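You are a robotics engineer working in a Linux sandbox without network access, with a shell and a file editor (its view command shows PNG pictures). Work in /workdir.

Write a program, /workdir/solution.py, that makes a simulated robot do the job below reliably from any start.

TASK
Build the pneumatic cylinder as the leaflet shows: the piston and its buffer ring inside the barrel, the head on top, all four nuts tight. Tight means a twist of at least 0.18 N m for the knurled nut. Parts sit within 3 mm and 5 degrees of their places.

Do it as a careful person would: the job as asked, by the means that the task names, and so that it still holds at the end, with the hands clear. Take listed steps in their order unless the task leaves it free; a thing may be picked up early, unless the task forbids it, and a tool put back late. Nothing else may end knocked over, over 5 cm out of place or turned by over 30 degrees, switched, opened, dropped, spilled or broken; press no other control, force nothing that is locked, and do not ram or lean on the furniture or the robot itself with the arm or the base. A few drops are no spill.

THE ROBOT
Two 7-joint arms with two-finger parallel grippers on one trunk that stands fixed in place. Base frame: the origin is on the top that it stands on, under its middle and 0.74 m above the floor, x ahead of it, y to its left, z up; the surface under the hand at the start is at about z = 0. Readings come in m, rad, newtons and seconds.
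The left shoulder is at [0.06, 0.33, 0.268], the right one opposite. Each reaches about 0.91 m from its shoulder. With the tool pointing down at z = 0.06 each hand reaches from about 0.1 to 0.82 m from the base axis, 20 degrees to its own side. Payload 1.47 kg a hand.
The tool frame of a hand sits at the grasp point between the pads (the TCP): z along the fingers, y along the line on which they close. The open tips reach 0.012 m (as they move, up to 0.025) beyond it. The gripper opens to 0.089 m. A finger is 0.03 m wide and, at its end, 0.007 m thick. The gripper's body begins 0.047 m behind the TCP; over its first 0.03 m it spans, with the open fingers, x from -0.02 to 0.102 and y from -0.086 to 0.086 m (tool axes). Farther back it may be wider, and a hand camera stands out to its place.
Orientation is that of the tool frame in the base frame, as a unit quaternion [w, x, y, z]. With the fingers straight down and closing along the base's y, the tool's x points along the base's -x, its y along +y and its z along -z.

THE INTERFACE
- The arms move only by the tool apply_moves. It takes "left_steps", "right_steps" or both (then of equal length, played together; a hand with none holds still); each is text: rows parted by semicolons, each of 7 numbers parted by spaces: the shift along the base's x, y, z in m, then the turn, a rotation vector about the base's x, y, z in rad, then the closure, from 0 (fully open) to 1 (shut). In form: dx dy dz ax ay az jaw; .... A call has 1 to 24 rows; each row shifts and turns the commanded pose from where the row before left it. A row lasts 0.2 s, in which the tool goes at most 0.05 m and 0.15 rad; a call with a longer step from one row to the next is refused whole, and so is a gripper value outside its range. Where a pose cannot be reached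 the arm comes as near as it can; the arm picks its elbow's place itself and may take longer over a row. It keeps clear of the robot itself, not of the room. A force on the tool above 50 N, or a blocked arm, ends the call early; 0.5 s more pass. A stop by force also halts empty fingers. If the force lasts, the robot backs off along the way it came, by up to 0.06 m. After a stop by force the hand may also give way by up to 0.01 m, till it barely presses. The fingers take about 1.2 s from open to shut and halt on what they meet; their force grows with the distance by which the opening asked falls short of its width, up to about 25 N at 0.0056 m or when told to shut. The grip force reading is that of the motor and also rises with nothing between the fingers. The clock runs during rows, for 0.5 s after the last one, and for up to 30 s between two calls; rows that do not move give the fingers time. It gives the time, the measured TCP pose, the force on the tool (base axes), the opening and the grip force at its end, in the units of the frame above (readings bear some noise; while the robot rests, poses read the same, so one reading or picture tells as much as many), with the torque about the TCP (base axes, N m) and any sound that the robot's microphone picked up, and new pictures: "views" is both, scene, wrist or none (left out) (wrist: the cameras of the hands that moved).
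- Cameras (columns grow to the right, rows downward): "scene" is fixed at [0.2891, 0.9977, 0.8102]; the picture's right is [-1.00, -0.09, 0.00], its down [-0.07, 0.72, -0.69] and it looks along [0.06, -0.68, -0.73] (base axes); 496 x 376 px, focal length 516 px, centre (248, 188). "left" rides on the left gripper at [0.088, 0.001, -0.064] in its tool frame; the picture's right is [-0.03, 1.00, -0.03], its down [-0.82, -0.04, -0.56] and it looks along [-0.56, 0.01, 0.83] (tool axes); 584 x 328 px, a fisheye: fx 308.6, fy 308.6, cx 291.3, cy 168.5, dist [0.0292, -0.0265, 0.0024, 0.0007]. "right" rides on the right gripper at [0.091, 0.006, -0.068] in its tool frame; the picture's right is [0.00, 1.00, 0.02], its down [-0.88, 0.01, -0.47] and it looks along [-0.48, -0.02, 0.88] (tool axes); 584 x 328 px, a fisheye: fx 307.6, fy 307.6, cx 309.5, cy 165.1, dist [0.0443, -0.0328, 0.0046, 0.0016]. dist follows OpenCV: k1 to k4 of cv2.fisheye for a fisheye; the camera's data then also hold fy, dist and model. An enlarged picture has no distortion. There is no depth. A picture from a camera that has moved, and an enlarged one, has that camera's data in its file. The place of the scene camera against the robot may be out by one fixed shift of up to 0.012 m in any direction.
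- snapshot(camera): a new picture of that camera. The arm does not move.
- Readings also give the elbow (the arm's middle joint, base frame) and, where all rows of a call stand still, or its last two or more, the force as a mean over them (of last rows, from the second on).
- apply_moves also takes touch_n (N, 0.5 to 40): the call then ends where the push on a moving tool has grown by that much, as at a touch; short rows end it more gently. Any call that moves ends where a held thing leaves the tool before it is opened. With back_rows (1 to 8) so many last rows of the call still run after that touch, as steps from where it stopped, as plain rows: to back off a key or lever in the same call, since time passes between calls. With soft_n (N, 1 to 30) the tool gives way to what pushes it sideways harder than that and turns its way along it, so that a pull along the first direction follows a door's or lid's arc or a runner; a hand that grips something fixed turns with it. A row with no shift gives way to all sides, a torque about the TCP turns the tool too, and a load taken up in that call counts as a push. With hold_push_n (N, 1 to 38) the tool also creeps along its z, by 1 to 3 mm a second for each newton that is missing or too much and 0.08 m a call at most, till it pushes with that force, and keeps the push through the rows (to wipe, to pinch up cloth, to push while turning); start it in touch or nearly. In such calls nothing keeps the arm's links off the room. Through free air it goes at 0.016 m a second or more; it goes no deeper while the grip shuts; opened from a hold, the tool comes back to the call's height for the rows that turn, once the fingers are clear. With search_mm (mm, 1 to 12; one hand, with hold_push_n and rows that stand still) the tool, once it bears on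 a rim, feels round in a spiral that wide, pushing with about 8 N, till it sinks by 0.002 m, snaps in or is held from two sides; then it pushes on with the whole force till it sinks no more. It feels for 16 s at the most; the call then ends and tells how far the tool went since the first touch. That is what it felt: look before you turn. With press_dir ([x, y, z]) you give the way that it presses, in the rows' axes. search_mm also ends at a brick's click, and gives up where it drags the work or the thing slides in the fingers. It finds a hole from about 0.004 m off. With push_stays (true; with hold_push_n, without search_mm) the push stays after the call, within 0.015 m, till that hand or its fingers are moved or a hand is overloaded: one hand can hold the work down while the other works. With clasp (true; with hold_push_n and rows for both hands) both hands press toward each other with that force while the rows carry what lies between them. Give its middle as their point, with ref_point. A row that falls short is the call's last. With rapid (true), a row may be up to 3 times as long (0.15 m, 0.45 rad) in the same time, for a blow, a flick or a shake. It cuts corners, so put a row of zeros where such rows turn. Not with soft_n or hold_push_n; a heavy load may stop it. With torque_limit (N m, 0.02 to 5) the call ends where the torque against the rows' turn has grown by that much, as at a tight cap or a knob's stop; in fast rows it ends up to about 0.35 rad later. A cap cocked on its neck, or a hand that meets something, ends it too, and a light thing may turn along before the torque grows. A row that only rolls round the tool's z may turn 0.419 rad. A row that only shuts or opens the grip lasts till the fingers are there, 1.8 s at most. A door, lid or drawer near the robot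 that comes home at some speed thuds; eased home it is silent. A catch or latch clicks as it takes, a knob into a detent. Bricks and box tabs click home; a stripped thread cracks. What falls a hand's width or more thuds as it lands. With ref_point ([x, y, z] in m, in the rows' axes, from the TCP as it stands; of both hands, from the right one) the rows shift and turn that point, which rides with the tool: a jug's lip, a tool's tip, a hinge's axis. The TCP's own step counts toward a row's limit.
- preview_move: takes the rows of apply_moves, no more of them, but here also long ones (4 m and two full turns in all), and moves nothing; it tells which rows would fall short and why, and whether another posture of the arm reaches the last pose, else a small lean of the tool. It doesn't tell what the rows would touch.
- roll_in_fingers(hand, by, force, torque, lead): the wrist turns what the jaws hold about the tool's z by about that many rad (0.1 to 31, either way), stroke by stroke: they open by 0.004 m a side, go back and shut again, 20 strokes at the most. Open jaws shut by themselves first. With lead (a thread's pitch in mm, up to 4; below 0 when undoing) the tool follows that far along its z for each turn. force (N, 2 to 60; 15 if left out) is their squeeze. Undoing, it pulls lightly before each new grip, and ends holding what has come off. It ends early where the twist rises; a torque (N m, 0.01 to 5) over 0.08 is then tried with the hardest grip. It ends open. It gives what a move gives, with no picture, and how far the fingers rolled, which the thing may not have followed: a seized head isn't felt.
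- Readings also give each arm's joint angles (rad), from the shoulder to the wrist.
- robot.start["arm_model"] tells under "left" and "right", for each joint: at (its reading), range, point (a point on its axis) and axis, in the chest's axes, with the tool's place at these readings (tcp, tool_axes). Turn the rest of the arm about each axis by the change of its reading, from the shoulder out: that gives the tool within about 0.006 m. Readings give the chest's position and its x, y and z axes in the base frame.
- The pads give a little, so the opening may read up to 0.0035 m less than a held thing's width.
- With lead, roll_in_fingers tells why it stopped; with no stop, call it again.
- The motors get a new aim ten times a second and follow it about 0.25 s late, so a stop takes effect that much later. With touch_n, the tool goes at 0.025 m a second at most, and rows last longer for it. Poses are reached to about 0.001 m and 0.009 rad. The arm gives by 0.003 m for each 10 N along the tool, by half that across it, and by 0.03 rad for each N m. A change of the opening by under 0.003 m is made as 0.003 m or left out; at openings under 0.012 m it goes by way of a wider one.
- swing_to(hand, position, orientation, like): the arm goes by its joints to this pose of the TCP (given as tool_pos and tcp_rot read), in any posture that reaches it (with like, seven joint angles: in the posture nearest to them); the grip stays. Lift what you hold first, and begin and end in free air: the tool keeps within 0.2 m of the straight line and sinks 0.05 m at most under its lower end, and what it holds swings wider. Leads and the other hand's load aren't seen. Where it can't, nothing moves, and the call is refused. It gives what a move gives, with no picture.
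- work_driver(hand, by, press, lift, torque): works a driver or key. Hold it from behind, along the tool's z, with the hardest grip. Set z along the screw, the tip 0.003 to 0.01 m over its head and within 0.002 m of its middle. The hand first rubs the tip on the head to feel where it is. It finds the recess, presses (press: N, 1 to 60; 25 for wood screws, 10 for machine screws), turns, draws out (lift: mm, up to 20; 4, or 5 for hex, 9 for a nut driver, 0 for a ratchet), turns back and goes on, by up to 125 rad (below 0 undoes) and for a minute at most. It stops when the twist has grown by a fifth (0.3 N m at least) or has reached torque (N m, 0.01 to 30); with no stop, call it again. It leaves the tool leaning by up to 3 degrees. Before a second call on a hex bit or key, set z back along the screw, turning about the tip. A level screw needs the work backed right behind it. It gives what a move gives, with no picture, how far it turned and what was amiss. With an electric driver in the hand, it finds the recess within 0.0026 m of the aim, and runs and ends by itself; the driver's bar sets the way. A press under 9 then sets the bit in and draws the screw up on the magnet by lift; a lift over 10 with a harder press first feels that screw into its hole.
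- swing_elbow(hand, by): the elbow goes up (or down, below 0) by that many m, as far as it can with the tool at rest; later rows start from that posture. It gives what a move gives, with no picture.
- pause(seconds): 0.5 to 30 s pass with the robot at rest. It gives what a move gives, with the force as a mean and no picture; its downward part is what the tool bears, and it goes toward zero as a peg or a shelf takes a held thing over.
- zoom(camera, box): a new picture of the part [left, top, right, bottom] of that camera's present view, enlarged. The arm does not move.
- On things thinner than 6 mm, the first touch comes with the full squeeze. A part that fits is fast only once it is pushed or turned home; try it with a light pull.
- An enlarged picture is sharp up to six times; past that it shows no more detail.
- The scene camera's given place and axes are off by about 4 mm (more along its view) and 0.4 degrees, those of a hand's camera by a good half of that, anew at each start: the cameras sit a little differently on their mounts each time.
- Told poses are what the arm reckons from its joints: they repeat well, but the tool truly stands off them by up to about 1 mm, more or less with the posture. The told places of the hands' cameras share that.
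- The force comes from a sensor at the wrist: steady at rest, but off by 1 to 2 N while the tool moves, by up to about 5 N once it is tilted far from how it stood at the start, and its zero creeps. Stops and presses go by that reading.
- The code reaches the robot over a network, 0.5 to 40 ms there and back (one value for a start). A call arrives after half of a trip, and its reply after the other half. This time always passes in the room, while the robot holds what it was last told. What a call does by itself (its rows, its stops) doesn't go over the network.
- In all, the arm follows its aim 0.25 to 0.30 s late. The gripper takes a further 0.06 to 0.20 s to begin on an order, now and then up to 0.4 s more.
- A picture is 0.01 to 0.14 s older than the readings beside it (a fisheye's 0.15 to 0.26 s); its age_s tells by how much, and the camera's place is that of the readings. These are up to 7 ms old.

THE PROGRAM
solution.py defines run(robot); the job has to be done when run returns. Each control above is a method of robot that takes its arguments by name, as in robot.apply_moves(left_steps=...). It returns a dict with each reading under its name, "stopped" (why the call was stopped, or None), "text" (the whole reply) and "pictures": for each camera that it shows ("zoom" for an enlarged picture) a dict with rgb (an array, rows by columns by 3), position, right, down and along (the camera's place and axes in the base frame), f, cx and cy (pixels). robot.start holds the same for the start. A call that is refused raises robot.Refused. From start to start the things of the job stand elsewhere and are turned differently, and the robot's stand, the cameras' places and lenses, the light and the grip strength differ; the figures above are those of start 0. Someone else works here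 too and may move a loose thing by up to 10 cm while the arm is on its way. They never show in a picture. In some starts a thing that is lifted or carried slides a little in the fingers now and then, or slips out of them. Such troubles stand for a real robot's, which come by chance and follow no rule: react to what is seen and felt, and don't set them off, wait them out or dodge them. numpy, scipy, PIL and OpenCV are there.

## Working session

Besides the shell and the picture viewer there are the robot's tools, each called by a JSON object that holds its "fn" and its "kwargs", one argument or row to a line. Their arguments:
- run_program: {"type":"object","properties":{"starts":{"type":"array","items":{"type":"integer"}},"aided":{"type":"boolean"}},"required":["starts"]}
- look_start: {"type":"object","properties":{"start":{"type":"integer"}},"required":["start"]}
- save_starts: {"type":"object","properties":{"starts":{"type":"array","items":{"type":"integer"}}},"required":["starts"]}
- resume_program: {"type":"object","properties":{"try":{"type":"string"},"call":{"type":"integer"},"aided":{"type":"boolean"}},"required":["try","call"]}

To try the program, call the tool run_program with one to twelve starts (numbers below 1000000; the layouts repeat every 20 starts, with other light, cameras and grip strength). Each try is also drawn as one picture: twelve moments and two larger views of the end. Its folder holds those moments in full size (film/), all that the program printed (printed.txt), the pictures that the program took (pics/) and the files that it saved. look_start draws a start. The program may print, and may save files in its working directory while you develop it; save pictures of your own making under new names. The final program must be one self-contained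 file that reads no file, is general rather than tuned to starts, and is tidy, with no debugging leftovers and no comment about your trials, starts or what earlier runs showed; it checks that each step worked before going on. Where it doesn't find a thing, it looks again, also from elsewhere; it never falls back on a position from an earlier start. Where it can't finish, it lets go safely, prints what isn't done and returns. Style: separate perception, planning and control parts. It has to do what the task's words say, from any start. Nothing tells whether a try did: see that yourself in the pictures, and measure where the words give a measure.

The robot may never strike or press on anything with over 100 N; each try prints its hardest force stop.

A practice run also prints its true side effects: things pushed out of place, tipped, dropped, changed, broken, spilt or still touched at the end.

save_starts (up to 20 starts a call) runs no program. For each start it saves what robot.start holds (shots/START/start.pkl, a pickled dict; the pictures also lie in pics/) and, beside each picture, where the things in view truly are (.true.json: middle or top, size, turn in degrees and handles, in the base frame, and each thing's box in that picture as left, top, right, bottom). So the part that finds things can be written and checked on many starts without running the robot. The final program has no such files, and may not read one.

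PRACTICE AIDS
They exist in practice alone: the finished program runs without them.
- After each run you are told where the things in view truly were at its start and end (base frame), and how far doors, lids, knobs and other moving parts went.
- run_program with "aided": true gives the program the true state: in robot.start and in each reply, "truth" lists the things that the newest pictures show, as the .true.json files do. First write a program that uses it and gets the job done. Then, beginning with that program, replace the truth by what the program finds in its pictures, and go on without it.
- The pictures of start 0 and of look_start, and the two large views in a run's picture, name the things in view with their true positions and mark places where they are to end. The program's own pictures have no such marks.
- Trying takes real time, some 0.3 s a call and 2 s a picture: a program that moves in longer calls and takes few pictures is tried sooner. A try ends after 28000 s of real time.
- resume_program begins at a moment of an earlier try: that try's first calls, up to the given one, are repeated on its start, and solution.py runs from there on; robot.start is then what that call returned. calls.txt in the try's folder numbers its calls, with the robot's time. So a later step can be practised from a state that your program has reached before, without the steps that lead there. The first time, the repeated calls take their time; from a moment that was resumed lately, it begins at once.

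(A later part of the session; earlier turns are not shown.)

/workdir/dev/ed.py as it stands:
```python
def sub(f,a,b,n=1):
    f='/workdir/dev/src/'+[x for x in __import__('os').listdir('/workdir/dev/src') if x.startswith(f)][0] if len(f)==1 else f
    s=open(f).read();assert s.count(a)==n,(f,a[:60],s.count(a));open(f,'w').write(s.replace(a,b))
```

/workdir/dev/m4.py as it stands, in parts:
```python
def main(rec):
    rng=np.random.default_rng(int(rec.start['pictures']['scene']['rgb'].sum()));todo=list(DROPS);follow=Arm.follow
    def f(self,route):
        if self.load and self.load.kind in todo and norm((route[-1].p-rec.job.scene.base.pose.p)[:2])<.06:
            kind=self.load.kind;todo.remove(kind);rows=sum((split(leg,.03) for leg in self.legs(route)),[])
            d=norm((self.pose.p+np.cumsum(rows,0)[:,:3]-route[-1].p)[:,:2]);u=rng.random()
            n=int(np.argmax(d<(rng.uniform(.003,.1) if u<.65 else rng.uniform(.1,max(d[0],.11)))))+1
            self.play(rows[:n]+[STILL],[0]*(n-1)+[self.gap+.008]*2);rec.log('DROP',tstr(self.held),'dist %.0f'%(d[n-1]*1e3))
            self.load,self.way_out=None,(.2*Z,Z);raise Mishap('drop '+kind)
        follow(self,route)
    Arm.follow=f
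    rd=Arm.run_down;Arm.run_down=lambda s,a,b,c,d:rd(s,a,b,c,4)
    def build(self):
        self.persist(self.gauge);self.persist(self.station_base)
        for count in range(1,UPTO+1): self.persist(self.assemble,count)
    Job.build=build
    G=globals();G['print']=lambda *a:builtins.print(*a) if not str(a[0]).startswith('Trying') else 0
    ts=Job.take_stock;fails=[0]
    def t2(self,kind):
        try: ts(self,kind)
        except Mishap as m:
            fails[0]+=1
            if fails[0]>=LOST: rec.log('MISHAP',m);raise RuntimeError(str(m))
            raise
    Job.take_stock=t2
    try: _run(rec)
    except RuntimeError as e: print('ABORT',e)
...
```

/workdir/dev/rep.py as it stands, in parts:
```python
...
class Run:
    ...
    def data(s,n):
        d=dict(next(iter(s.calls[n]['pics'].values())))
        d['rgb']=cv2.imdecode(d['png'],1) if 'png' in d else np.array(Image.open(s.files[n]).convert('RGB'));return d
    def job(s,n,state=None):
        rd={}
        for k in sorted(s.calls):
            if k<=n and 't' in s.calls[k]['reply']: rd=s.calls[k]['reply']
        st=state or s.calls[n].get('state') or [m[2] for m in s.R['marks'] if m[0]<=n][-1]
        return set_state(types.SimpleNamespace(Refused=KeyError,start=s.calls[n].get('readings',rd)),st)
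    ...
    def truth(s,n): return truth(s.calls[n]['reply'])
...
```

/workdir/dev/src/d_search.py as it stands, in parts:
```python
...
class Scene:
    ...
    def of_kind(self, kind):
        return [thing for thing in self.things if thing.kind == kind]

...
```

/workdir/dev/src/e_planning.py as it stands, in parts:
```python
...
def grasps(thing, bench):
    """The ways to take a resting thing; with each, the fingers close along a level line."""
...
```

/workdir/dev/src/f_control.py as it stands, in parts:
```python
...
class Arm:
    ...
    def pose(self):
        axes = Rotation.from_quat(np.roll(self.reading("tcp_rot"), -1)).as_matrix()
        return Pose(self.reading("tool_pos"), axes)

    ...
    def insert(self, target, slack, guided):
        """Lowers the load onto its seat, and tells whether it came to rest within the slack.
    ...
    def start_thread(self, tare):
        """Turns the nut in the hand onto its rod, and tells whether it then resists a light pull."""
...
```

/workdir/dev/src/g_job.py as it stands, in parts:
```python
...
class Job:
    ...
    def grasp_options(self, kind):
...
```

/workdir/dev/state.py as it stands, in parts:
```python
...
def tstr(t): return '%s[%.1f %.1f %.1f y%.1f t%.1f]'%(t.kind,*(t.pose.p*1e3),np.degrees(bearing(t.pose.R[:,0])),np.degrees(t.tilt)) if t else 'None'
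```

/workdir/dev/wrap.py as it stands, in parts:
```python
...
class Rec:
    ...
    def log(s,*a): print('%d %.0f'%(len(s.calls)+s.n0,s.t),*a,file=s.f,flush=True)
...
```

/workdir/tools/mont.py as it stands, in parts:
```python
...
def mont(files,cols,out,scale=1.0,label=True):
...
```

```bash
cd /workdir; cat > /tmp/e4.py <<'E'
import sys;sys.path.insert(0,'/workdir/dev')
from ed import sub
sub('g','''        if not arm.insert(self''','''        tare = arm.push
        if not arm.insert(self''')
sub('g','arm.start_thread()','arm.start_thread(tare)')
E
python /tmp/e4.py; python dev/build.py dev dev/m4.py
```

```text
2087 lines
```

{"fn": "run_program", "kwargs": {
  "starts": [0,3,5,6,7,10,14,16],
  "aided": true
}}

```text
start 0: the program crashed; ended at 0 s after 0 calls; force stops 0; side effects: none; picture: runs/026_start0/film.png
truly, at the start (base frame, m): cylinder base middle [0.409, 0.527, 0.052], turned 110.0 degrees; cylinder barrel middle [0.58, 0.563, 0.033], turned -157.0 degrees; piston middle [0.32, 0.137, 0.049], turned -151.0 degrees; buffer ring middle [0.331, 0.249, 0.006], turned 23.0 degrees; cylinder head middle [0.498, 0.405, 0.015], turned -58.0 degrees; knurled nut middle [0.32, 0.334, 0.012], turned -43.0 degrees; knurled nut middle [0.262, 0.362, 0.012], turned 73.0 degrees; knurled nut middle [0.167, 0.083, 0.012], turned -68.0 degrees; knurled nut middle [0.125, -0.062, 0.012], turned -69.0 degrees; cylinder leaflet middle [0.562, 0.077, 0.137], turned -136.0 degrees
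truly, at the end (base frame, m): cylinder base middle [0.409, 0.527, 0.052], turned 110.0 degrees; cylinder barrel middle [0.58, 0.563, 0.033], turned -157.0 degrees; piston middle [0.32, 0.137, 0.049], turned -151.0 degrees; buffer ring middle [0.331, 0.249, 0.006], turned 23.0 degrees; cylinder head middle [0.498, 0.405, 0.015], turned -58.0 degrees; knurled nut middle [0.32, 0.334, 0.012], turned -43.0 degrees; knurled nut middle [0.262, 0.362, 0.012], turned 73.0 degrees; knurled nut middle [0.167, 0.083, 0.012], turned -68.0 degrees; knurled nut middle [0.125, -0.062, 0.012], turned -69.0 degrees; cylinder leaflet middle [0.562, 0.077, 0.137], turned -136.0 degrees
)
    ~~~~~~~^^^^^^^^^^^^^^^^^^^^^^^^^^^^^^^^^^^^^^^^^^^^^^^^^^^^^^^^^^^^^^^^^^^^^^^^^^^^^^^^^^^^^^^^^^^^^^^^^^^^^^^^^^^^^^^^^^^^^^^^^^
  File "solution.py", line 1999, in log
    def log(s,*a): print('%d %.0f'%(len(s.calls)+s.n0,s.t),*a,file=s.f,flush=True)
                   ~~~~~^^^^^^^^^^^^^^^^^^^^^^^^^^^^^^^^^^^^^^^^^^^^^^^^^^^^^^^^^^
TypeError: main.<locals>.<lambda>() got an unexpected keyword argument 'file'

Traceback (most recent call last):
  File "solution.py", line 2057, in run
    rec.log('END cpu %.0f real %.0f'%(time.process_time(),time.time()-t0))
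    ~~~~~~~^^^^^^^^^^^^^^^^^^^^^^^^^^^^^^^^^^^^^^^^^^^^^^^^^^^^^^^^^^^^^^^
  File "solution.py", line 1999, in log
    def log(s,*a): print('%d %.0f'%(len(s.calls)+s.n0,s.t),*a,file=s.f,flush=True)
                   ~~~~~^^^^^^^^^^^^^^^^^^^^^^^^^^^^^^^^^^^^^^^^^^^^^^^^^^^^^^^^^^
TypeError: main.<locals>.<lambda>() got an unexpected keyword argument 'file'

start 3: the program crashed; ended at 0 s after 0 calls; force stops 0; side effects: none; picture: runs/026_start3/film.png
truly, at the start (base frame, m): cylinder base middle [0.344, 0.413, 0.054], turned 174.0 degrees; cylinder barrel middle [0.512, 0.22, 0.033], turned 54.0 degrees; piston middle [0.395, 0.225, 0.05], turned -29.0 degrees; buffer ring middle [0.46, 0.343, 0.004], turned 40.0 degrees; cylinder head middle [0.642, 0.307, 0.013], turned 58.0 degrees; knurled nut middle [0.145, 0.154, 0.01], turned -41.0 degrees; knurled nut middle [0.308, 0.277, 0.01], turned 117.0 degrees; knurled nut middle [0.356, 0.064, 0.01], turned -66.0 degrees; knurled nut middle [0.312, 0.113, 0.01], turned -18.0 degrees; cylinder leaflet middle [0.555, -0.006, 0.124], turned -141.0 degrees
truly, at the end (base frame, m): cylinder base middle [0.344, 0.413, 0.054], turned 174.0 degrees; cylinder barrel middle [0.512, 0.22, 0.033], turned 54.0 degrees; piston middle [0.395, 0.225, 0.05], turned -29.0 degrees; buffer ring middle [0.46, 0.343, 0.004], turned 40.0 degrees; cylinder head middle [0.642, 0.307, 0.013], turned 58.0 degrees; knurled nut middle [0.145, 0.154, 0.01], turned -41.0 degrees; knurled nut middle [0.308, 0.277, 0.01], turned 117.0 degrees; knurled nut middle [0.356, 0.064, 0.01], turned -66.0 degrees; knurled nut middle [0.312, 0.113, 0.01], turned -18.0 degrees; cylinder leaflet middle [0.555, -0.006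, 0.124], turned -141.0 degrees
)
    ~~~~~~~^^^^^^^^^^^^^^^^^^^^^^^^^^^^^^^^^^^^^^^^^^^^^^^^^^^^^^^^^^^^^^^^^^^^^^^^^^^^^^^^^^^^^^^^^^^^^^^^^^^^^^^^^^^^^^^^^^^^^^^^^^
  File "solution.py", line 1999, in log
    def log(s,*a): print('%d %.0f'%(len(s.calls)+s.n0,s.t),*a,file=s.f,flush=True)
                   ~~~~~^^^^^^^^^^^^^^^^^^^^^^^^^^^^^^^^^^^^^^^^^^^^^^^^^^^^^^^^^^
TypeError: main.<locals>.<lambda>() got an unexpected keyword argument 'file'

Traceback (most recent call last):
  File "solution.py", line 2057, in run
    rec.log('END cpu %.0f real %.0f'%(time.process_time(),time.time()-t0))
    ~~~~~~~^^^^^^^^^^^^^^^^^^^^^^^^^^^^^^^^^^^^^^^^^^^^^^^^^^^^^^^^^^^^^^^
  File "solution.py", line 1999, in log
    def log(s,*a): print('%d %.0f'%(len(s.calls)+s.n0,s.t),*a,file=s.f,flush=True)
                   ~~~~~^^^^^^^^^^^^^^^^^^^^^^^^^^^^^^^^^^^^^^^^^^^^^^^^^^^^^^^^^^
TypeError: main.<locals>.<lambda>() got an unexpected keyword argument 'file'

start 5: the program crashed; ended at 0 s after 0 calls; force stops 0; side effects: none; picture: runs/026_start5/film.png
truly, at the start (base frame, m): cylinder base middle [0.19, 0.15, 0.052], turned 41.0 degrees; cylinder barrel middle [0.329, 0.16, 0.03], turned -110.0 degrees; piston middle [0.202, 0.01, 0.048], turned -5.0 degrees; buffer ring middle [0.327, -0.018, 0.0], turned 180.0 degrees; cylinder head middle [0.342, 0.352, 0.009], turned -168.0 degrees; knurled nut middle [0.273, -0.043, 0.006], turned -146.0 degrees; knurled nut middle [0.284, -0.269, 0.006], turned -95.0 degrees; knurled nut middle [0.459, -0.17, 0.006], turned 159.0 degrees; knurled nut middle [0.432, -0.035, 0.006], turned -61.0 degrees; cylinder leaflet middle [0.591, 0.004, 0.117], turned -90.0 degrees
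truly, at the end (base frame, m): cylinder base middle [0.19, 0.15, 0.052], turned 41.0 degrees; cylinder barrel middle [0.329, 0.16, 0.03], turned -110.0 degrees; piston middle [0.202, 0.01, 0.048], turned -5.0 degrees; buffer ring middle [0.327, -0.018, 0.0], turned 180.0 degrees; cylinder head middle [0.342, 0.352, 0.009], turned -168.0 degrees; knurled nut middle [0.273, -0.043, 0.006], turned -146.0 degrees; knurled nut middle [0.284, -0.269, 0.006], turned -95.0 degrees; knurled nut middle [0.459, -0.17, 0.006], turned 159.0 degrees; knurled nut middle [0.432, -0.035, 0.006], turned -61.0 degrees; cylinder leaflet middle [0.591, 0.004, 0.117], turned -90.0 degrees
)
    ~~~~~~~^^^^^^^^^^^^^^^^^^^^^^^^^^^^^^^^^^^^^^^^^^^^^^^^^^^^^^^^^^^^^^^^^^^^^^^^^^^^^^^^^^^^^^^^^^^^^^^^^^^^^^^^^^^^^^^^^^^^^^^^^^
  File "solution.py", line 1999, in log
    def log(s,*a): print('%d %.0f'%(len(s.calls)+s.n0,s.t),*a,file=s.f,flush=True)
                   ~~~~~^^^^^^^^^^^^^^^^^^^^^^^^^^^^^^^^^^^^^^^^^^^^^^^^^^^^^^^^^^
TypeError: main.<locals>.<lambda>() got an unexpected keyword argument 'file'

Traceback (most recent call last):
  File "solution.py", line 2057, in run
    rec.log('END cpu %.0f real %.0f'%(time.process_time(),time.time()-t0))
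    ~~~~~~~^^^^^^^^^^^^^^^^^^^^^^^^^^^^^^^^^^^^^^^^^^^^^^^^^^^^^^^^^^^^^^^
  File "solution.py", line 1999, in log
    def log(s,*a): print('%d %.0f'%(len(s.calls)+s.n0,s.t),*a,file=s.f,flush=True)
                   ~~~~~^^^^^^^^^^^^^^^^^^^^^^^^^^^^^^^^^^^^^^^^^^^^^^^^^^^^^^^^^^
TypeError: main.<locals>.<lambda>() got an unexpected keyword argument 'file'

start 6: the program crashed; ended at 0 s after 0 calls; force stops 0; side effects: none; picture: runs/026_start6/film.png
truly, at the start (base frame, m): cylinder base middle [0.192, 0.199, 0.054], turned 135.0 degrees; cylinder barrel middle [0.287, 0.03, 0.032], turned -177.0 degrees; piston middle [0.17, 0.043, 0.05], turned 109.0 degrees; buffer ring middle [0.365, 0.35, 0.001], turned 66.0 degrees; cylinder head middle [0.417, 0.232, 0.011], turned 95.0 degrees; knurled nut middle [0.035, -0.08, 0.007], turned -30.0 degrees; knurled nut middle [0.198, -0.18, 0.007], turned 87.0 degrees; knurled nut middle [0.192, 0.095, 0.007], turned 100.0 degrees; knurled nut middle [0.093, -0.039, 0.007], turned 57.0 degrees; cylinder leaflet middle [0.491, -0.042, 0.134], turned -136.0 degrees
truly, at the end (base frame, m): cylinder base middle [0.192, 0.199, 0.054], turned 135.0 degrees; cylinder barrel middle [0.287, 0.03, 0.032], turned -177.0 degrees; piston middle [0.17, 0.043, 0.05], turned 109.0 degrees; buffer ring middle [0.365, 0.35, 0.001], turned 66.0 degrees; cylinder head middle [0.417, 0.232, 0.011], turned 95.0 degrees; knurled nut middle [0.035, -0.08, 0.007], turned -30.0 degrees; knurled nut middle [0.198, -0.18, 0.007], turned 87.0 degrees; knurled nut middle [0.192, 0.095, 0.007], turned 100.0 degrees; knurled nut middle [0.093, -0.039, 0.007], turned 57.0 degrees; cylinder leaflet middle [0.491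, -0.042, 0.134], turned -136.0 degrees
)
    ~~~~~~~^^^^^^^^^^^^^^^^^^^^^^^^^^^^^^^^^^^^^^^^^^^^^^^^^^^^^^^^^^^^^^^^^^^^^^^^^^^^^^^^^^^^^^^^^^^^^^^^^^^^^^^^^^^^^^^^^^^^^^^^^^
  File "solution.py", line 1999, in log
    def log(s,*a): print('%d %.0f'%(len(s.calls)+s.n0,s.t),*a,file=s.f,flush=True)
                   ~~~~~^^^^^^^^^^^^^^^^^^^^^^^^^^^^^^^^^^^^^^^^^^^^^^^^^^^^^^^^^^
TypeError: main.<locals>.<lambda>() got an unexpected keyword argument 'file'

Traceback (most recent call last):
  File "solution.py", line 2057, in run
    rec.log('END cpu %.0f real %.0f'%(time.process_time(),time.time()-t0))
    ~~~~~~~^^^^^^^^^^^^^^^^^^^^^^^^^^^^^^^^^^^^^^^^^^^^^^^^^^^^^^^^^^^^^^^
  File "solution.py", line 1999, in log
    def log(s,*a): print('%d %.0f'%(len(s.calls)+s.n0,s.t),*a,file=s.f,flush=True)
                   ~~~~~^^^^^^^^^^^^^^^^^^^^^^^^^^^^^^^^^^^^^^^^^^^^^^^^^^^^^^^^^^
TypeError: main.<locals>.<lambda>() got an unexpected keyword argument 'file'

start 7: the program crashed; ended at 0 s after 0 calls; force stops 0; side effects: none; picture: runs/026_start7/film.png
truly, at the start (base frame, m): cylinder base middle [0.432, -0.165, 0.055], turned 88.0 degrees; cylinder barrel middle [0.112, 0.084, 0.034], turned 33.0 degrees; piston middle [0.342, -0.095, 0.052], turned 123.0 degrees; buffer ring middle [0.141, -0.205, 0.006], turned 151.0 degrees; cylinder head middle [0.21, -0.059, 0.014], turned 140.0 degrees; knurled nut middle [0.301, -0.39, 0.011], turned 168.0 degrees; knurled nut middle [0.279, -0.318, 0.011], turned -29.0 degrees; knurled nut middle [0.422, -0.368, 0.011], turned -79.0 degrees; knurled nut middle [0.356, -0.265, 0.011], turned -40.0 degrees; cylinder leaflet middle [0.599, -0.021, 0.122], turned -42.0 degrees
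truly, at the end (base frame, m): cylinder base middle [0.432, -0.165, 0.055], turned 88.0 degrees; cylinder barrel middle [0.112, 0.084, 0.034], turned 33.0 degrees; piston middle [0.342, -0.095, 0.052], turned 123.0 degrees; buffer ring middle [0.141, -0.205, 0.006], turned 151.0 degrees; cylinder head middle [0.21, -0.059, 0.014], turned 140.0 degrees; knurled nut middle [0.301, -0.39, 0.011], turned 168.0 degrees; knurled nut middle [0.279, -0.318, 0.011], turned -29.0 degrees; knurled nut middle [0.422, -0.368, 0.011], turned -79.0 degrees; knurled nut middle [0.356, -0.265, 0.011], turned -40.0 degrees; cylinder leaflet middle [0.599, -0.021, 0.122], turned -42.0 degrees
)
    ~~~~~~~^^^^^^^^^^^^^^^^^^^^^^^^^^^^^^^^^^^^^^^^^^^^^^^^^^^^^^^^^^^^^^^^^^^^^^^^^^^^^^^^^^^^^^^^^^^^^^^^^^^^^^^^^^^^^^^^^^^^^^^^^^
  File "solution.py", line 1999, in log
    def log(s,*a): print('%d %.0f'%(len(s.calls)+s.n0,s.t),*a,file=s.f,flush=True)
                   ~~~~~^^^^^^^^^^^^^^^^^^^^^^^^^^^^^^^^^^^^^^^^^^^^^^^^^^^^^^^^^^
TypeError: main.<locals>.<lambda>() got an unexpected keyword argument 'file'

Traceback (most recent call last):
  File "solution.py", line 2057, in run
    rec.log('END cpu %.0f real %.0f'%(time.process_time(),time.time()-t0))
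    ~~~~~~~^^^^^^^^^^^^^^^^^^^^^^^^^^^^^^^^^^^^^^^^^^^^^^^^^^^^^^^^^^^^^^^
  File "solution.py", line 1999, in log
    def log(s,*a): print('%d %.0f'%(len(s.calls)+s.n0,s.t),*a,file=s.f,flush=True)
                   ~~~~~^^^^^^^^^^^^^^^^^^^^^^^^^^^^^^^^^^^^^^^^^^^^^^^^^^^^^^^^^^
TypeError: main.<locals>.<lambda>() got an unexpected keyword argument 'file'

start 10: the program crashed; ended at 0 s after 0 calls; force stops 0; side effects: none; picture: runs/026_start10/film.png
truly, at the start (base frame, m): cylinder base middle [0.363, 0.129, 0.055], turned -56.0 degrees; cylinder barrel middle [0.493, 0.201, 0.032], turned 34.0 degrees; piston middle [0.434, 0.38, 0.051], turned 91.0 degrees; buffer ring middle [0.351, 0.33, 0.002], turned -146.0 degrees; cylinder head middle [0.585, 0.358, 0.011], turned 117.0 degrees; knurled nut middle [0.217, -0.008, 0.008], turned 178.0 degrees; knurled nut middle [0.136, 0.243, 0.008], turned -78.0 degrees; knurled nut middle [0.26, 0.126, 0.008], turned 55.0 degrees; knurled nut middle [0.221, 0.19, 0.008], turned -176.0 degrees; cylinder leaflet middle [0.548, -0.005, 0.134], turned -139.0 degrees
truly, at the end (base frame, m): cylinder base middle [0.363, 0.129, 0.055], turned -56.0 degrees; cylinder barrel middle [0.493, 0.201, 0.032], turned 34.0 degrees; piston middle [0.434, 0.38, 0.051], turned 91.0 degrees; buffer ring middle [0.351, 0.33, 0.002], turned -146.0 degrees; cylinder head middle [0.585, 0.358, 0.011], turned 117.0 degrees; knurled nut middle [0.217, -0.008, 0.008], turned 178.0 degrees; knurled nut middle [0.136, 0.243, 0.008], turned -78.0 degrees; knurled nut middle [0.26, 0.126, 0.008], turned 55.0 degrees; knurled nut middle [0.221, 0.19, 0.008], turned -176.0 degrees; cylinder leaflet middle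 [0.548, -0.005, 0.134], turned -139.0 degrees
)
    ~~~~~~~^^^^^^^^^^^^^^^^^^^^^^^^^^^^^^^^^^^^^^^^^^^^^^^^^^^^^^^^^^^^^^^^^^^^^^^^^^^^^^^^^^^^^^^^^^^^^^^^^^^^^^^^^^^^^^^^^^^^^^^^^^
  File "solution.py", line 1999, in log
    def log(s,*a): print('%d %.0f'%(len(s.calls)+s.n0,s.t),*a,file=s.f,flush=True)
                   ~~~~~^^^^^^^^^^^^^^^^^^^^^^^^^^^^^^^^^^^^^^^^^^^^^^^^^^^^^^^^^^
TypeError: main.<locals>.<lambda>() got an unexpected keyword argument 'file'

Traceback (most recent call last):
  File "solution.py", line 2057, in run
    rec.log('END cpu %.0f real %.0f'%(time.process_time(),time.time()-t0))
    ~~~~~~~^^^^^^^^^^^^^^^^^^^^^^^^^^^^^^^^^^^^^^^^^^^^^^^^^^^^^^^^^^^^^^^
  File "solution.py", line 1999, in log
    def log(s,*a): print('%d %.0f'%(len(s.calls)+s.n0,s.t),*a,file=s.f,flush=True)
                   ~~~~~^^^^^^^^^^^^^^^^^^^^^^^^^^^^^^^^^^^^^^^^^^^^^^^^^^^^^^^^^^
TypeError: main.<locals>.<lambda>() got an unexpected keyword argument 'file'

start 14: the program crashed; ended at 0 s after 0 calls; force stops 0; side effects: none; picture: runs/026_start14/film.png
truly, at the start (base frame, m): cylinder base middle [0.369, 0.172, 0.057], turned 151.0 degrees; cylinder barrel middle [0.106, 0.032, 0.035], turned 67.0 degrees; piston middle [0.264, 0.253, 0.053], turned 167.0 degrees; buffer ring middle [0.369, 0.332, 0.007], turned -59.0 degrees; cylinder head middle [0.55, 0.176, 0.016], turned -19.0 degrees; knurled nut middle [0.337, 0.25, 0.012], turned 39.0 degrees; knurled nut middle [0.175, 0.063, 0.012], turned 168.0 degrees; knurled nut middle [0.208, -0.066, 0.012], turned -56.0 degrees; knurled nut middle [0.443, 0.037, 0.012], turned -95.0 degrees; cylinder leaflet middle [0.535, -0.047, 0.127], turned -143.0 degrees
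truly, at the end (base frame, m): cylinder base middle [0.369, 0.172, 0.057], turned 151.0 degrees; cylinder barrel middle [0.106, 0.032, 0.035], turned 67.0 degrees; piston middle [0.264, 0.253, 0.053], turned 167.0 degrees; buffer ring middle [0.369, 0.332, 0.007], turned -59.0 degrees; cylinder head middle [0.55, 0.176, 0.016], turned -19.0 degrees; knurled nut middle [0.337, 0.25, 0.012], turned 39.0 degrees; knurled nut middle [0.175, 0.063, 0.012], turned 168.0 degrees; knurled nut middle [0.208, -0.066, 0.012], turned -56.0 degrees; knurled nut middle [0.443, 0.037, 0.012], turned -95.0 degrees; cylinder leaflet middle [0.535, -0.047, 0.127], turned -143.0 degrees
)
    ~~~~~~~^^^^^^^^^^^^^^^^^^^^^^^^^^^^^^^^^^^^^^^^^^^^^^^^^^^^^^^^^^^^^^^^^^^^^^^^^^^^^^^^^^^^^^^^^^^^^^^^^^^^^^^^^^^^^^^^^^^^^^^^^^
  File "solution.py", line 1999, in log
    def log(s,*a): print('%d %.0f'%(len(s.calls)+s.n0,s.t),*a,file=s.f,flush=True)
                   ~~~~~^^^^^^^^^^^^^^^^^^^^^^^^^^^^^^^^^^^^^^^^^^^^^^^^^^^^^^^^^^
TypeError: main.<locals>.<lambda>() got an unexpected keyword argument 'file'

Traceback (most recent call last):
  File "solution.py", line 2057, in run
    rec.log('END cpu %.0f real %.0f'%(time.process_time(),time.time()-t0))
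    ~~~~~~~^^^^^^^^^^^^^^^^^^^^^^^^^^^^^^^^^^^^^^^^^^^^^^^^^^^^^^^^^^^^^^^
  File "solution.py", line 1999, in log
    def log(s,*a): print('%d %.0f'%(len(s.calls)+s.n0,s.t),*a,file=s.f,flush=True)
                   ~~~~~^^^^^^^^^^^^^^^^^^^^^^^^^^^^^^^^^^^^^^^^^^^^^^^^^^^^^^^^^^
TypeError: main.<locals>.<lambda>() got an unexpected keyword argument 'file'

start 16: the program crashed; ended at 0 s after 0 calls; force stops 0; side effects: none; picture: runs/026_start16/film.png
truly, at the start (base frame, m): cylinder base middle [0.186, 0.143, 0.046], turned 156.0 degrees; cylinder barrel middle [0.34, 0.302, 0.027], turned 73.0 degrees; piston middle [0.323, 0.141, 0.043], turned 112.0 degrees; buffer ring middle [0.414, 0.147, 0.001], turned 38.0 degrees; cylinder head middle [0.329, 0.012, 0.009], turned -155.0 degrees; knurled nut middle [0.19, 0.058, 0.006], turned 155.0 degrees; knurled nut middle [0.446, -0.185, 0.006], turned -130.0 degrees; knurled nut middle [0.425, -0.116, 0.006], turned 43.0 degrees; knurled nut middle [0.223, -0.103, 0.006], turned 14.0 degrees; cylinder leaflet middle [0.582, 0.079, 0.133], turned -96.0 degrees
truly, at the end (base frame, m): cylinder base middle [0.186, 0.143, 0.046], turned 156.0 degrees; cylinder barrel middle [0.34, 0.302, 0.027], turned 73.0 degrees; piston middle [0.323, 0.141, 0.043], turned 112.0 degrees; buffer ring middle [0.414, 0.147, 0.001], turned 38.0 degrees; cylinder head middle [0.329, 0.012, 0.009], turned -155.0 degrees; knurled nut middle [0.19, 0.058, 0.006], turned 155.0 degrees; knurled nut middle [0.446, -0.185, 0.006], turned -130.0 degrees; knurled nut middle [0.425, -0.116, 0.006], turned 43.0 degrees; knurled nut middle [0.223, -0.103, 0.006], turned 14.0 degrees; cylinder leaflet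 middle [0.582, 0.079, 0.133], turned -96.0 degrees
)
    ~~~~~~~^^^^^^^^^^^^^^^^^^^^^^^^^^^^^^^^^^^^^^^^^^^^^^^^^^^^^^^^^^^^^^^^^^^^^^^^^^^^^^^^^^^^^^^^^^^^^^^^^^^^^^^^^^^^^^^^^^^^^^^^^^
  File "solution.py", line 1999, in log
    def log(s,*a): print('%d %.0f'%(len(s.calls)+s.n0,s.t),*a,file=s.f,flush=True)
                   ~~~~~^^^^^^^^^^^^^^^^^^^^^^^^^^^^^^^^^^^^^^^^^^^^^^^^^^^^^^^^^^
TypeError: main.<locals>.<lambda>() got an unexpected keyword argument 'file'

Traceback (most recent call last):
  File "solution.py", line 2057, in run
    rec.log('END cpu %.0f real %.0f'%(time.process_time(),time.time()-t0))
    ~~~~~~~^^^^^^^^^^^^^^^^^^^^^^^^^^^^^^^^^^^^^^^^^^^^^^^^^^^^^^^^^^^^^^^
  File "solution.py", line 1999, in log
    def log(s,*a): print('%d %.0f'%(len(s.calls)+s.n0,s.t),*a,file=s.f,flush=True)
                   ~~~~~^^^^^^^^^^^^^^^^^^^^^^^^^^^^^^^^^^^^^^^^^^^^^^^^^^^^^^^^^^
TypeError: main.<locals>.<lambda>() got an unexpected keyword argument 'file'
```

```bash
cd /workdir; sed -i "s/G\['print'\]=lambda \*a:builtins.print(\*a) if/G['print']=lambda *a,**k:builtins.print(*a,**k) if/" dev/m4.py
cat > dev/smoke.py <<'E'
import pickle,os,runpy
os.makedirs('/tmp/smoke',exist_ok=True);os.chdir('/tmp/smoke')
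class R:
    class Refused(Exception): pass
    start=pickle.load(open('/workdir/shots/0/start.pkl','rb'));n=0
    def __getattr__(s,name):
        def f(**k):
            R.n+=1
            if R.n>6: raise ZeroDivisionError('smoke ok')
            return dict(R.start,text='',stopped=None)
        return f
runpy.run_path('/workdir/solution.py')['run'](R())
E
python dev/build.py dev dev/m4.py; python dev/smoke.py | tail -2
```

```text
2087 lines
ZeroDivisionError: smoke ok
```

{"fn": "run_program", "kwargs": {
  "starts": [0,3,5,6,7,10],
  "aided": true
}}

```text
start 0: the program ran to its end; ended at 250 s after 170 calls; force stops 0; side effects: none; picture: runs/027_start0/film.png
truly, at the start (base frame, m): cylinder base middle [0.409, 0.527, 0.052], turned 110.0 degrees; cylinder barrel middle [0.58, 0.563, 0.033], turned -157.0 degrees; piston middle [0.32, 0.137, 0.049], turned -151.0 degrees; buffer ring middle [0.331, 0.249, 0.006], turned 23.0 degrees; cylinder head middle [0.498, 0.405, 0.015], turned -58.0 degrees; knurled nut middle [0.32, 0.334, 0.012], turned -43.0 degrees; knurled nut middle [0.262, 0.362, 0.012], turned 73.0 degrees; knurled nut middle [0.167, 0.083, 0.012], turned -68.0 degrees; knurled nut middle [0.125, -0.062, 0.012], turned -69.0 degrees; cylinder leaflet middle [0.562, 0.077, 0.137], turned -136.0 degrees
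truly, at the end (base frame, m): cylinder base middle [0.235, -0.038, 0.053], turned 0.0 degrees; cylinder barrel middle [0.275, 0.327, 0.023], turned 86.0 degrees; piston middle [0.32, 0.137, 0.049], turned -151.0 degrees; buffer ring middle [0.331, 0.249, 0.006], turned 23.0 degrees; cylinder head middle [0.498, 0.405, 0.015], turned -58.0 degrees; knurled nut middle [0.32, 0.334, 0.012], turned -45.0 degrees; knurled nut middle [0.262, 0.362, 0.012], turned 73.0 degrees; knurled nut middle [0.167, 0.083, 0.012], turned -68.0 degrees; knurled nut middle [0.125, -0.062, 0.012], turned -69.0 degrees
Not finished, as a step failed too often. Parts not fitted: barrel, piston, ring, head, nut, nut, nut, nut. Nuts not tight: 4.

start 3: the program ran to its end; ended at 420 s after 269 calls; force stops 0; side effects: ac piston was dropped, not set down; picture: runs/027_start3/film.png
truly, at the start (base frame, m): cylinder base middle [0.344, 0.413, 0.054], turned 174.0 degrees; cylinder barrel middle [0.512, 0.22, 0.033], turned 54.0 degrees; piston middle [0.395, 0.225, 0.05], turned -29.0 degrees; buffer ring middle [0.46, 0.343, 0.004], turned 40.0 degrees; cylinder head middle [0.642, 0.307, 0.013], turned 58.0 degrees; knurled nut middle [0.145, 0.154, 0.01], turned -41.0 degrees; knurled nut middle [0.308, 0.277, 0.01], turned 117.0 degrees; knurled nut middle [0.356, 0.064, 0.01], turned -66.0 degrees; knurled nut middle [0.312, 0.113, 0.01], turned -18.0 degrees; cylinder leaflet middle [0.555, -0.006, 0.124], turned -141.0 degrees
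truly, at the end (base frame, m): cylinder base middle [0.197, -0.013, 0.054], turned -41.0 degrees; cylinder barrel middle [0.122, -0.101, 0.022], turned 139.0 degrees; piston middle [0.243, -0.184, 0.011], turned -77.0 degrees; buffer ring middle [0.46, 0.343, 0.004], turned 40.0 degrees; cylinder head middle [0.642, 0.307, 0.013], turned 58.0 degrees; knurled nut middle [0.145, 0.154, 0.01], turned -41.0 degrees; knurled nut middle [0.308, 0.277, 0.01], turned 117.0 degrees; knurled nut middle [0.356, 0.064, 0.01], turned -66.0 degrees; knurled nut middle [0.303, 0.11, 0.008], turned -33.0 degrees
Not finished, as a step failed too often. Parts not fitted: barrel, piston, ring, head, nut, nut, nut, nut. Nuts not tight: 4.

start 5: the program ran to its end; ended at 252 s after 149 calls; force stops 0; side effects: none; picture: runs/027_start5/film.png
truly, at the start (base frame, m): cylinder base middle [0.19, 0.15, 0.052], turned 41.0 degrees; cylinder barrel middle [0.329, 0.16, 0.03], turned -110.0 degrees; piston middle [0.202, 0.01, 0.048], turned -5.0 degrees; buffer ring middle [0.327, -0.018, 0.0], turned 180.0 degrees; cylinder head middle [0.342, 0.352, 0.009], turned -168.0 degrees; knurled nut middle [0.273, -0.043, 0.006], turned -146.0 degrees; knurled nut middle [0.284, -0.269, 0.006], turned -95.0 degrees; knurled nut middle [0.459, -0.17, 0.006], turned 159.0 degrees; knurled nut middle [0.432, -0.035, 0.006], turned -61.0 degrees; cylinder leaflet middle [0.591, 0.004, 0.117], turned -90.0 degrees
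truly, at the end (base frame, m): cylinder base middle [0.191, 0.15, 0.052], turned 40.0 degrees; cylinder barrel middle [0.184, 0.157, 0.054], turned -133.0 degrees; piston middle [0.359, 0.271, 0.007], turned 153.0 degrees; buffer ring middle [0.327, -0.018, 0.0], turned 180.0 degrees; cylinder head middle [0.337, 0.357, 0.009], turned -159.0 degrees; knurled nut middle [0.273, -0.043, 0.006], turned -146.0 degrees; knurled nut middle [0.284, -0.269, 0.006], turned -95.0 degrees; knurled nut middle [0.459, -0.17, 0.006], turned 159.0 degrees; knurled nut middle [0.432, -0.035, 0.006], turned -61.0 degrees
ABORT the piston is nowhere to be seen

start 6: the program ran to its end; ended at 200 s after 121 calls; force stops 0; side effects: none; picture: runs/027_start6/film.png
truly, at the start (base frame, m): cylinder base middle [0.192, 0.199, 0.054], turned 135.0 degrees; cylinder barrel middle [0.287, 0.03, 0.032], turned -177.0 degrees; piston middle [0.17, 0.043, 0.05], turned 109.0 degrees; buffer ring middle [0.365, 0.35, 0.001], turned 66.0 degrees; cylinder head middle [0.417, 0.232, 0.011], turned 95.0 degrees; knurled nut middle [0.035, -0.08, 0.007], turned -30.0 degrees; knurled nut middle [0.198, -0.18, 0.007], turned 87.0 degrees; knurled nut middle [0.192, 0.095, 0.007], turned 100.0 degrees; knurled nut middle [0.093, -0.039, 0.007], turned 57.0 degrees; cylinder leaflet middle [0.491, -0.042, 0.134], turned -136.0 degrees
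truly, at the end (base frame, m): cylinder base middle [0.275, 0.206, 0.054], turned 72.0 degrees; cylinder barrel middle [0.288, 0.156, 0.055], turned -149.0 degrees; piston middle [0.17, 0.043, 0.05], turned 109.0 degrees; buffer ring middle [0.365, 0.35, 0.001], turned 66.0 degrees; cylinder head middle [0.417, 0.232, 0.011], turned 95.0 degrees; knurled nut middle [0.035, -0.08, 0.007], turned -30.0 degrees; knurled nut middle [0.198, -0.18, 0.007], turned 87.0 degrees; knurled nut middle [0.192, 0.095, 0.007], turned 100.0 degrees; knurled nut middle [0.093, -0.039, 0.007], turned 57.0 degrees
ABORT the barrel is nowhere to be seen

start 7: the program ran to its end; ended at 206 s after 153 calls; force stops 0; side effects: none; picture: runs/027_start7/film.png
truly, at the start (base frame, m): cylinder base middle [0.432, -0.165, 0.055], turned 88.0 degrees; cylinder barrel middle [0.112, 0.084, 0.034], turned 33.0 degrees; piston middle [0.342, -0.095, 0.052], turned 123.0 degrees; buffer ring middle [0.141, -0.205, 0.006], turned 151.0 degrees; cylinder head middle [0.21, -0.059, 0.014], turned 140.0 degrees; knurled nut middle [0.301, -0.39, 0.011], turned 168.0 degrees; knurled nut middle [0.279, -0.318, 0.011], turned -29.0 degrees; knurled nut middle [0.422, -0.368, 0.011], turned -79.0 degrees; knurled nut middle [0.356, -0.265, 0.011], turned -40.0 degrees; cylinder leaflet middle [0.599, -0.021, 0.122], turned -42.0 degrees
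truly, at the end (base frame, m): cylinder base middle [0.28, 0.1, 0.055], turned -179.0 degrees; cylinder barrel middle [0.185, 0.025, 0.023], turned -110.0 degrees; piston middle [0.342, -0.095, 0.052], turned 123.0 degrees; buffer ring middle [0.141, -0.205, 0.006], turned 151.0 degrees; cylinder head middle [0.21, -0.059, 0.014], turned 140.0 degrees; knurled nut middle [0.301, -0.39, 0.011], turned 168.0 degrees; knurled nut middle [0.279, -0.318, 0.011], turned -29.0 degrees; knurled nut middle [0.422, -0.368, 0.011], turned -79.0 degrees; knurled nut middle [0.356, -0.265, 0.011], turned -40.0 degrees
Not finished, as a step failed too often. Parts not fitted: barrel, piston, ring, head, nut, nut, nut, nut. Nuts not tight: 4.

start 10: the program ran to its end; ended at 795 s after 489 calls; force stops 0; side effects: none; picture: runs/027_start10/film.png
truly, at the start (base frame, m): cylinder base middle [0.363, 0.129, 0.055], turned -56.0 degrees; cylinder barrel middle [0.493, 0.201, 0.032], turned 34.0 degrees; piston middle [0.434, 0.38, 0.051], turned 91.0 degrees; buffer ring middle [0.351, 0.33, 0.002], turned -146.0 degrees; cylinder head middle [0.585, 0.358, 0.011], turned 117.0 degrees; knurled nut middle [0.217, -0.008, 0.008], turned 178.0 degrees; knurled nut middle [0.136, 0.243, 0.008], turned -78.0 degrees; knurled nut middle [0.26, 0.126, 0.008], turned 55.0 degrees; knurled nut middle [0.221, 0.19, 0.008], turned -176.0 degrees; cylinder leaflet middle [0.548, -0.005, 0.134], turned -139.0 degrees
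truly, at the end (base frame, m): cylinder base middle [0.146, -0.125, 0.055], turned 180.0 degrees; cylinder barrel middle [0.147, -0.135, 0.056], turned 139.0 degrees; piston middle [0.239, 0.03, 0.051], turned 146.0 degrees; buffer ring middle [0.351, 0.33, 0.002], turned -146.0 degrees; cylinder head middle [0.585, 0.358, 0.011], turned 117.0 degrees; knurled nut middle [0.217, -0.008, 0.008], turned 178.0 degrees; knurled nut middle [0.136, 0.243, 0.008], turned -78.0 degrees; knurled nut middle [0.26, 0.126, 0.008], turned 55.0 degrees; knurled nut middle [0.221, 0.19, 0.008], turned -176.0 degrees
Not finished, as a step failed too often. Parts not fitted: piston, ring, head, nut, nut, nut, nut. Nuts not tight: 4.
```

```bash
cd /workdir; cat > dev/ev.sh <<'E'
#!/bin/bash
# ev.sh run [first] [lines]
awk -v a=${2:-0} '$1>=a' /workdir/runs/${1/:/_start}/log.txt | grep -E "DROP|MISHAP|recognise|perched|seat_gap|set_down|GONE|CHANGED|leant|SWING|search_mm|approach +the (barrel|piston|ring|head|nut)" | sed -E 's/ +/ /g; s/mv.*NOTE//; s/\.[0-9] ([-0-9yt])/ \1/g; s/recognise/rec/; s/score //' | awk '!/ rec / || $NF>0.3' | cut -c1-100 | head -${3:-14}
E
chmod +x dev/ev.sh; for s in 0 7 5 6; do echo == $s; n=$(grep -m1 DROP runs/027_start$s/log.txt | cut -d' ' -f1); dev/ev.sh 027:$s $n 11; done
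```

```text
== 0
66 121 DROP barrel[274 37 125 y-27 t0.2] dist 76
66 121 MISHAP drop barrel
69 122 recheck GONE nut[261 362 0 y-0 t0.0]
69 122 rec nut[229 -78 0 y0 t0.0] 0.34
69 122 rec nut[21 -42 0 y0 t0.0] 0.34
69 122 rec barrel[243 333 22 y-6 t89.6] 0.62
97 162 rec nut[767 847 12 y-79 t90.0] 0.47
97 162 rec nut[261 362 -0 y0 t0.0] 0.67
97 162 rec nut[817 795 12 y-77 t90.0] 0.56
97 162 MISHAP no hand can reach the barrel
110 183 MISHAP no hand can reach the barrel
== 7
70 116 DROP barrel[183 87 106 y12 t0.4] dist 98
70 116 MISHAP drop barrel
73 117 rec barrel[219 11 22 y155 t89.3] 0.67
82 131 MISHAP no hand can reach the barrel
93 142 MISHAP no hand can reach the barrel
104 153 MISHAP no hand can reach the barrel
115 164 MISHAP no hand can reach the barrel
126 175 MISHAP no hand can reach the barrel
137 186 MISHAP no hand can reach the barrel
148 197 MISHAP no hand can reach the barrel
== 5
50 92 DROP barrel[184 156 131 y-19 t0.5] dist 0
50 92 MISHAP drop barrel
53 93 rec barrel[235 152 18 y131 t89.8] 0.42
53 93 rec barrel[194 167 -7 y-0 t0.0] 0.50
63 110 seat_gap barrel 0.2
70 128 approach the piston: right cost 0.65 pitch 0.00
80 140 DROP piston[187 128 131 y44 t0.6] dist 30
80 140 MISHAP drop piston
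84 142 rec piston[386 319 15 y68 t98.2] 0.41
95 166 seat_gap barrel 0.3
95 166 seat_gap piston inf
== 6
68 123 DROP barrel[265 207 133 y42 t0.1] dist 0
68 123 MISHAP drop barrel
71 124 rec barrel[291 155 -4 y-1 t0.0] 0.56
81 140 seat_gap barrel inf
81 140 find_perched barrel[265 209 18 y72 t0.0] 0.00
99 161 rec barrel[286 157 -4 y-0 t0.0] 0.48
117 190 rec barrel[280 157 -4 y-0 t0.0] 0.38
117 190 MISHAP the barrel is nowhere to be seen
```

```bash
cd /workdir/dev; export OMP_NUM_THREADS=1; python -c "
from rep import *
r=Run('027:7')
j=r.job(82);print([tstr(t) for t in j.scene.things if t.kind in('barrel','base')]);b=j.scene.of_kind('barrel')[0]
print(b.pose.R)
print(len(list(grasps(b,j.scene.bench))))
o=j.grasp_options('barrel');print(sorted(round(x.cost,1) for x in o)[:10])
print([ (n,[t['centre'] for t in r.truth(n).get('barrel',[])]) for n in r.calls if r.calls[n]['pics'] and 70<n<100])
ims=[]
for name,ns in (('027:7',[72,76]),('027:6',[75,78,81]),('027:5',[84])):
    r=Run(name)
    for n in ns:
        n=min(k for k in r.calls if k>=n and r.calls[k]['pics']);ims.append(cv2.resize(np.ascontiguousarray(r.data(n)['rgb'][...,::-1]),(480,380)))
mont(ims,3,'/tmp/m.png',.8)
"
```

```text
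['base[280.8 90.4 -2.1 y-179.4 t0.0]', 'barrel[219.6 11.6 22.0 y155.6 t89.3]']
[[-0.01  -0.42  -0.908]
 [ 0.005 -0.908  0.42 ]
 [-1.     0.     0.011]]
6
[np.float64(inf), np.float64(inf), np.float64(inf), np.float64(inf), np.float64(inf), np.float64(inf), np.float64(inf), np.float64(inf), np.float64(inf), np.float64(inf)]
[(72, [[0.185, 0.025, 0.023]]), (73, [[0.185, 0.025, 0.023]]), (76, [[0.185, 0.025, 0.023]]), (79, [[0.185, 0.025, 0.023]]), (82, [[0.185, 0.025, 0.023]]), (83, [[0.185, 0.025, 0.023]]), (84, [[0.185, 0.025, 0.023]]), (87, [[0.185, 0.025, 0.023]]), (90, [[0.185, 0.025, 0.023]]), (93, [[0.185, 0.025, 0.023]]), (94, [[0.185, 0.025, 0.023]]), (95, [[0.185, 0.025, 0.023]]), (98, [[0.185, 0.025, 0.023]])]
```

View /tmp/m.png

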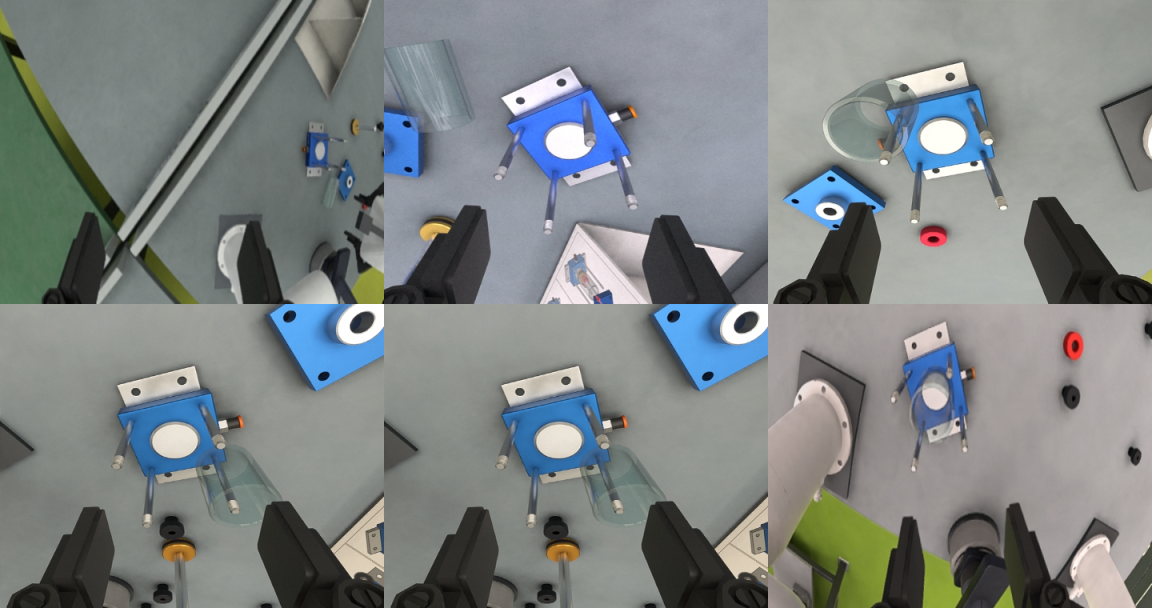

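```bash
cd /workdir; for s in 3 10; do echo == $s; n=$(grep -m1 DROP runs/027_start$s/log.txt | cut -d' ' -f1); dev/ev.sh 027:$s $n 34; done; grep -A2 -B1 -m2 search_mm runs/027_start10/log.txt | cut -c1-330
```

```text
== 3
65 114 DROP barrel[273 41 106 y-31 t0.2] dist 70
65 114 MISHAP drop barrel
68 116 recheck CHANGED nut[312 109 10 y-178 t89.0] moved 1 -4 12.6
68 116 rec barrel[228 58 22 y-82 t90.3] 0.77
85 152 approach the barrel: right cost 5.53 pitch -0.60
87 152 recheck CHANGED nut[313 110 4 y177 t68.5] moved 0 1 -5.9
91 160 > set_down
103 183 approach the barrel: right cost 0.17 pitch 0.00
118 205 seat_gap barrel 1.2
125 222 approach the piston: left cost 0.49 pitch 0.00
134 234 DROP piston[237 20 130 y-35 t0.3] dist 29
134 234 MISHAP drop piston
138 236 rec piston[278 57 17 y-149 t96.6] 0.66
148 252 seat_gap barrel 0.2
152 262 approach the piston: left cost 2.14 pitch 0.00
166 276 MISHAP the base is not where it was
169 278 rec base[203 -5 -1 y139 t0.0] 0.69
176 288 MISHAP the piston did not go down onto its seat
188 302 MISHAP the piston did not go down onto its seat
191 303 > set_down
200 315 MISHAP the piston is not where it was
203 317 rec piston[194 -200 19 y-161 t98.8] 0.51
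213 334 seat_gap barrel inf
213 334 seat_gap barrel inf
213 334 find_perched barrel[202 -5 19 y139 t0.0] 0.00
232 361 rec piston[194 -199 19 y-162 t99.0] 0.42
232 361 rec barrel[98 -126 21 y48 t89.8] 0.81
240 376 rec piston[192 -202 16 y-159 t96.9] 0.62
240 376 MISHAP no hand can reach the barrel
252 395 MISHAP no hand can reach the barrel
264 409 MISHAP no hand can reach the barrel
== 10
71 120 DROP barrel[380 -9 123 y49 t0.3] dist 266
71 120 MISHAP drop barrel
74 121 rec barrel[329 52 20 y-31 t90.1] 0.81
90 153 approach the barrel: right cost 4.03 pitch -0.60
98 162 > set_down
106 174 MISHAP the barrel is not where it was
108 174 rec barrel[370 166 -5 y0 t0.0] 0.34
118 192 seat_gap barrel inf
118 192 find_perched barrel[146 -134 17 y-0 t0.0] 0.00
136 214 rec barrel[371 166 -5 y0 t0.0] 0.46
145 234 rec barrel[374 166 -5 y-0 t0.0] 0.33
163 260 rec barrel[370 165 -5 y0 t0.0] 0.58
168 273 approach the barrel: left cost 0.39 pitch 0.00
189 302 seat_gap barrel 1.6
192 310 approach the piston: left cost 0.61 pitch 0.00
203 326 DROP piston[233 21 40 y52 t0.4] dist 180
203 326 MISHAP drop piston
207 329 rec piston[237 30 -5 y0 t0.0] 0.63
220 354 seat_gap barrel 0.4
227 373 approach the piston: left cost 0.61 pitch 0.00
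230 373 MISHAP the piston is not where it was
234 375 rec piston[240 30 -5 y-0 t0.0] 0.57
247 402 seat_gap barrel 0.4
254 423 approach the piston: left cost 0.61 pitch 0.00
257 423 MISHAP the piston is not where it was
261 425 rec piston[240 30 -5 y-0 t0.0] 0.52
274 453 seat_gap barrel 0.5
274 453 seat_gap piston inf
274 453 find_perched piston[146 -134 24 y-0 t0.0] 0.00
293 478 rec piston[240 29 -4 y0 t0.0] 0.64
299 494 approach the piston: left cost 0.39 pitch 0.00
302 494 MISHAP the piston is not where it was
306 496 rec piston[240 30 -5 y-0 t0.0] 0.54
319 525 seat_gap barrel 0.6
```

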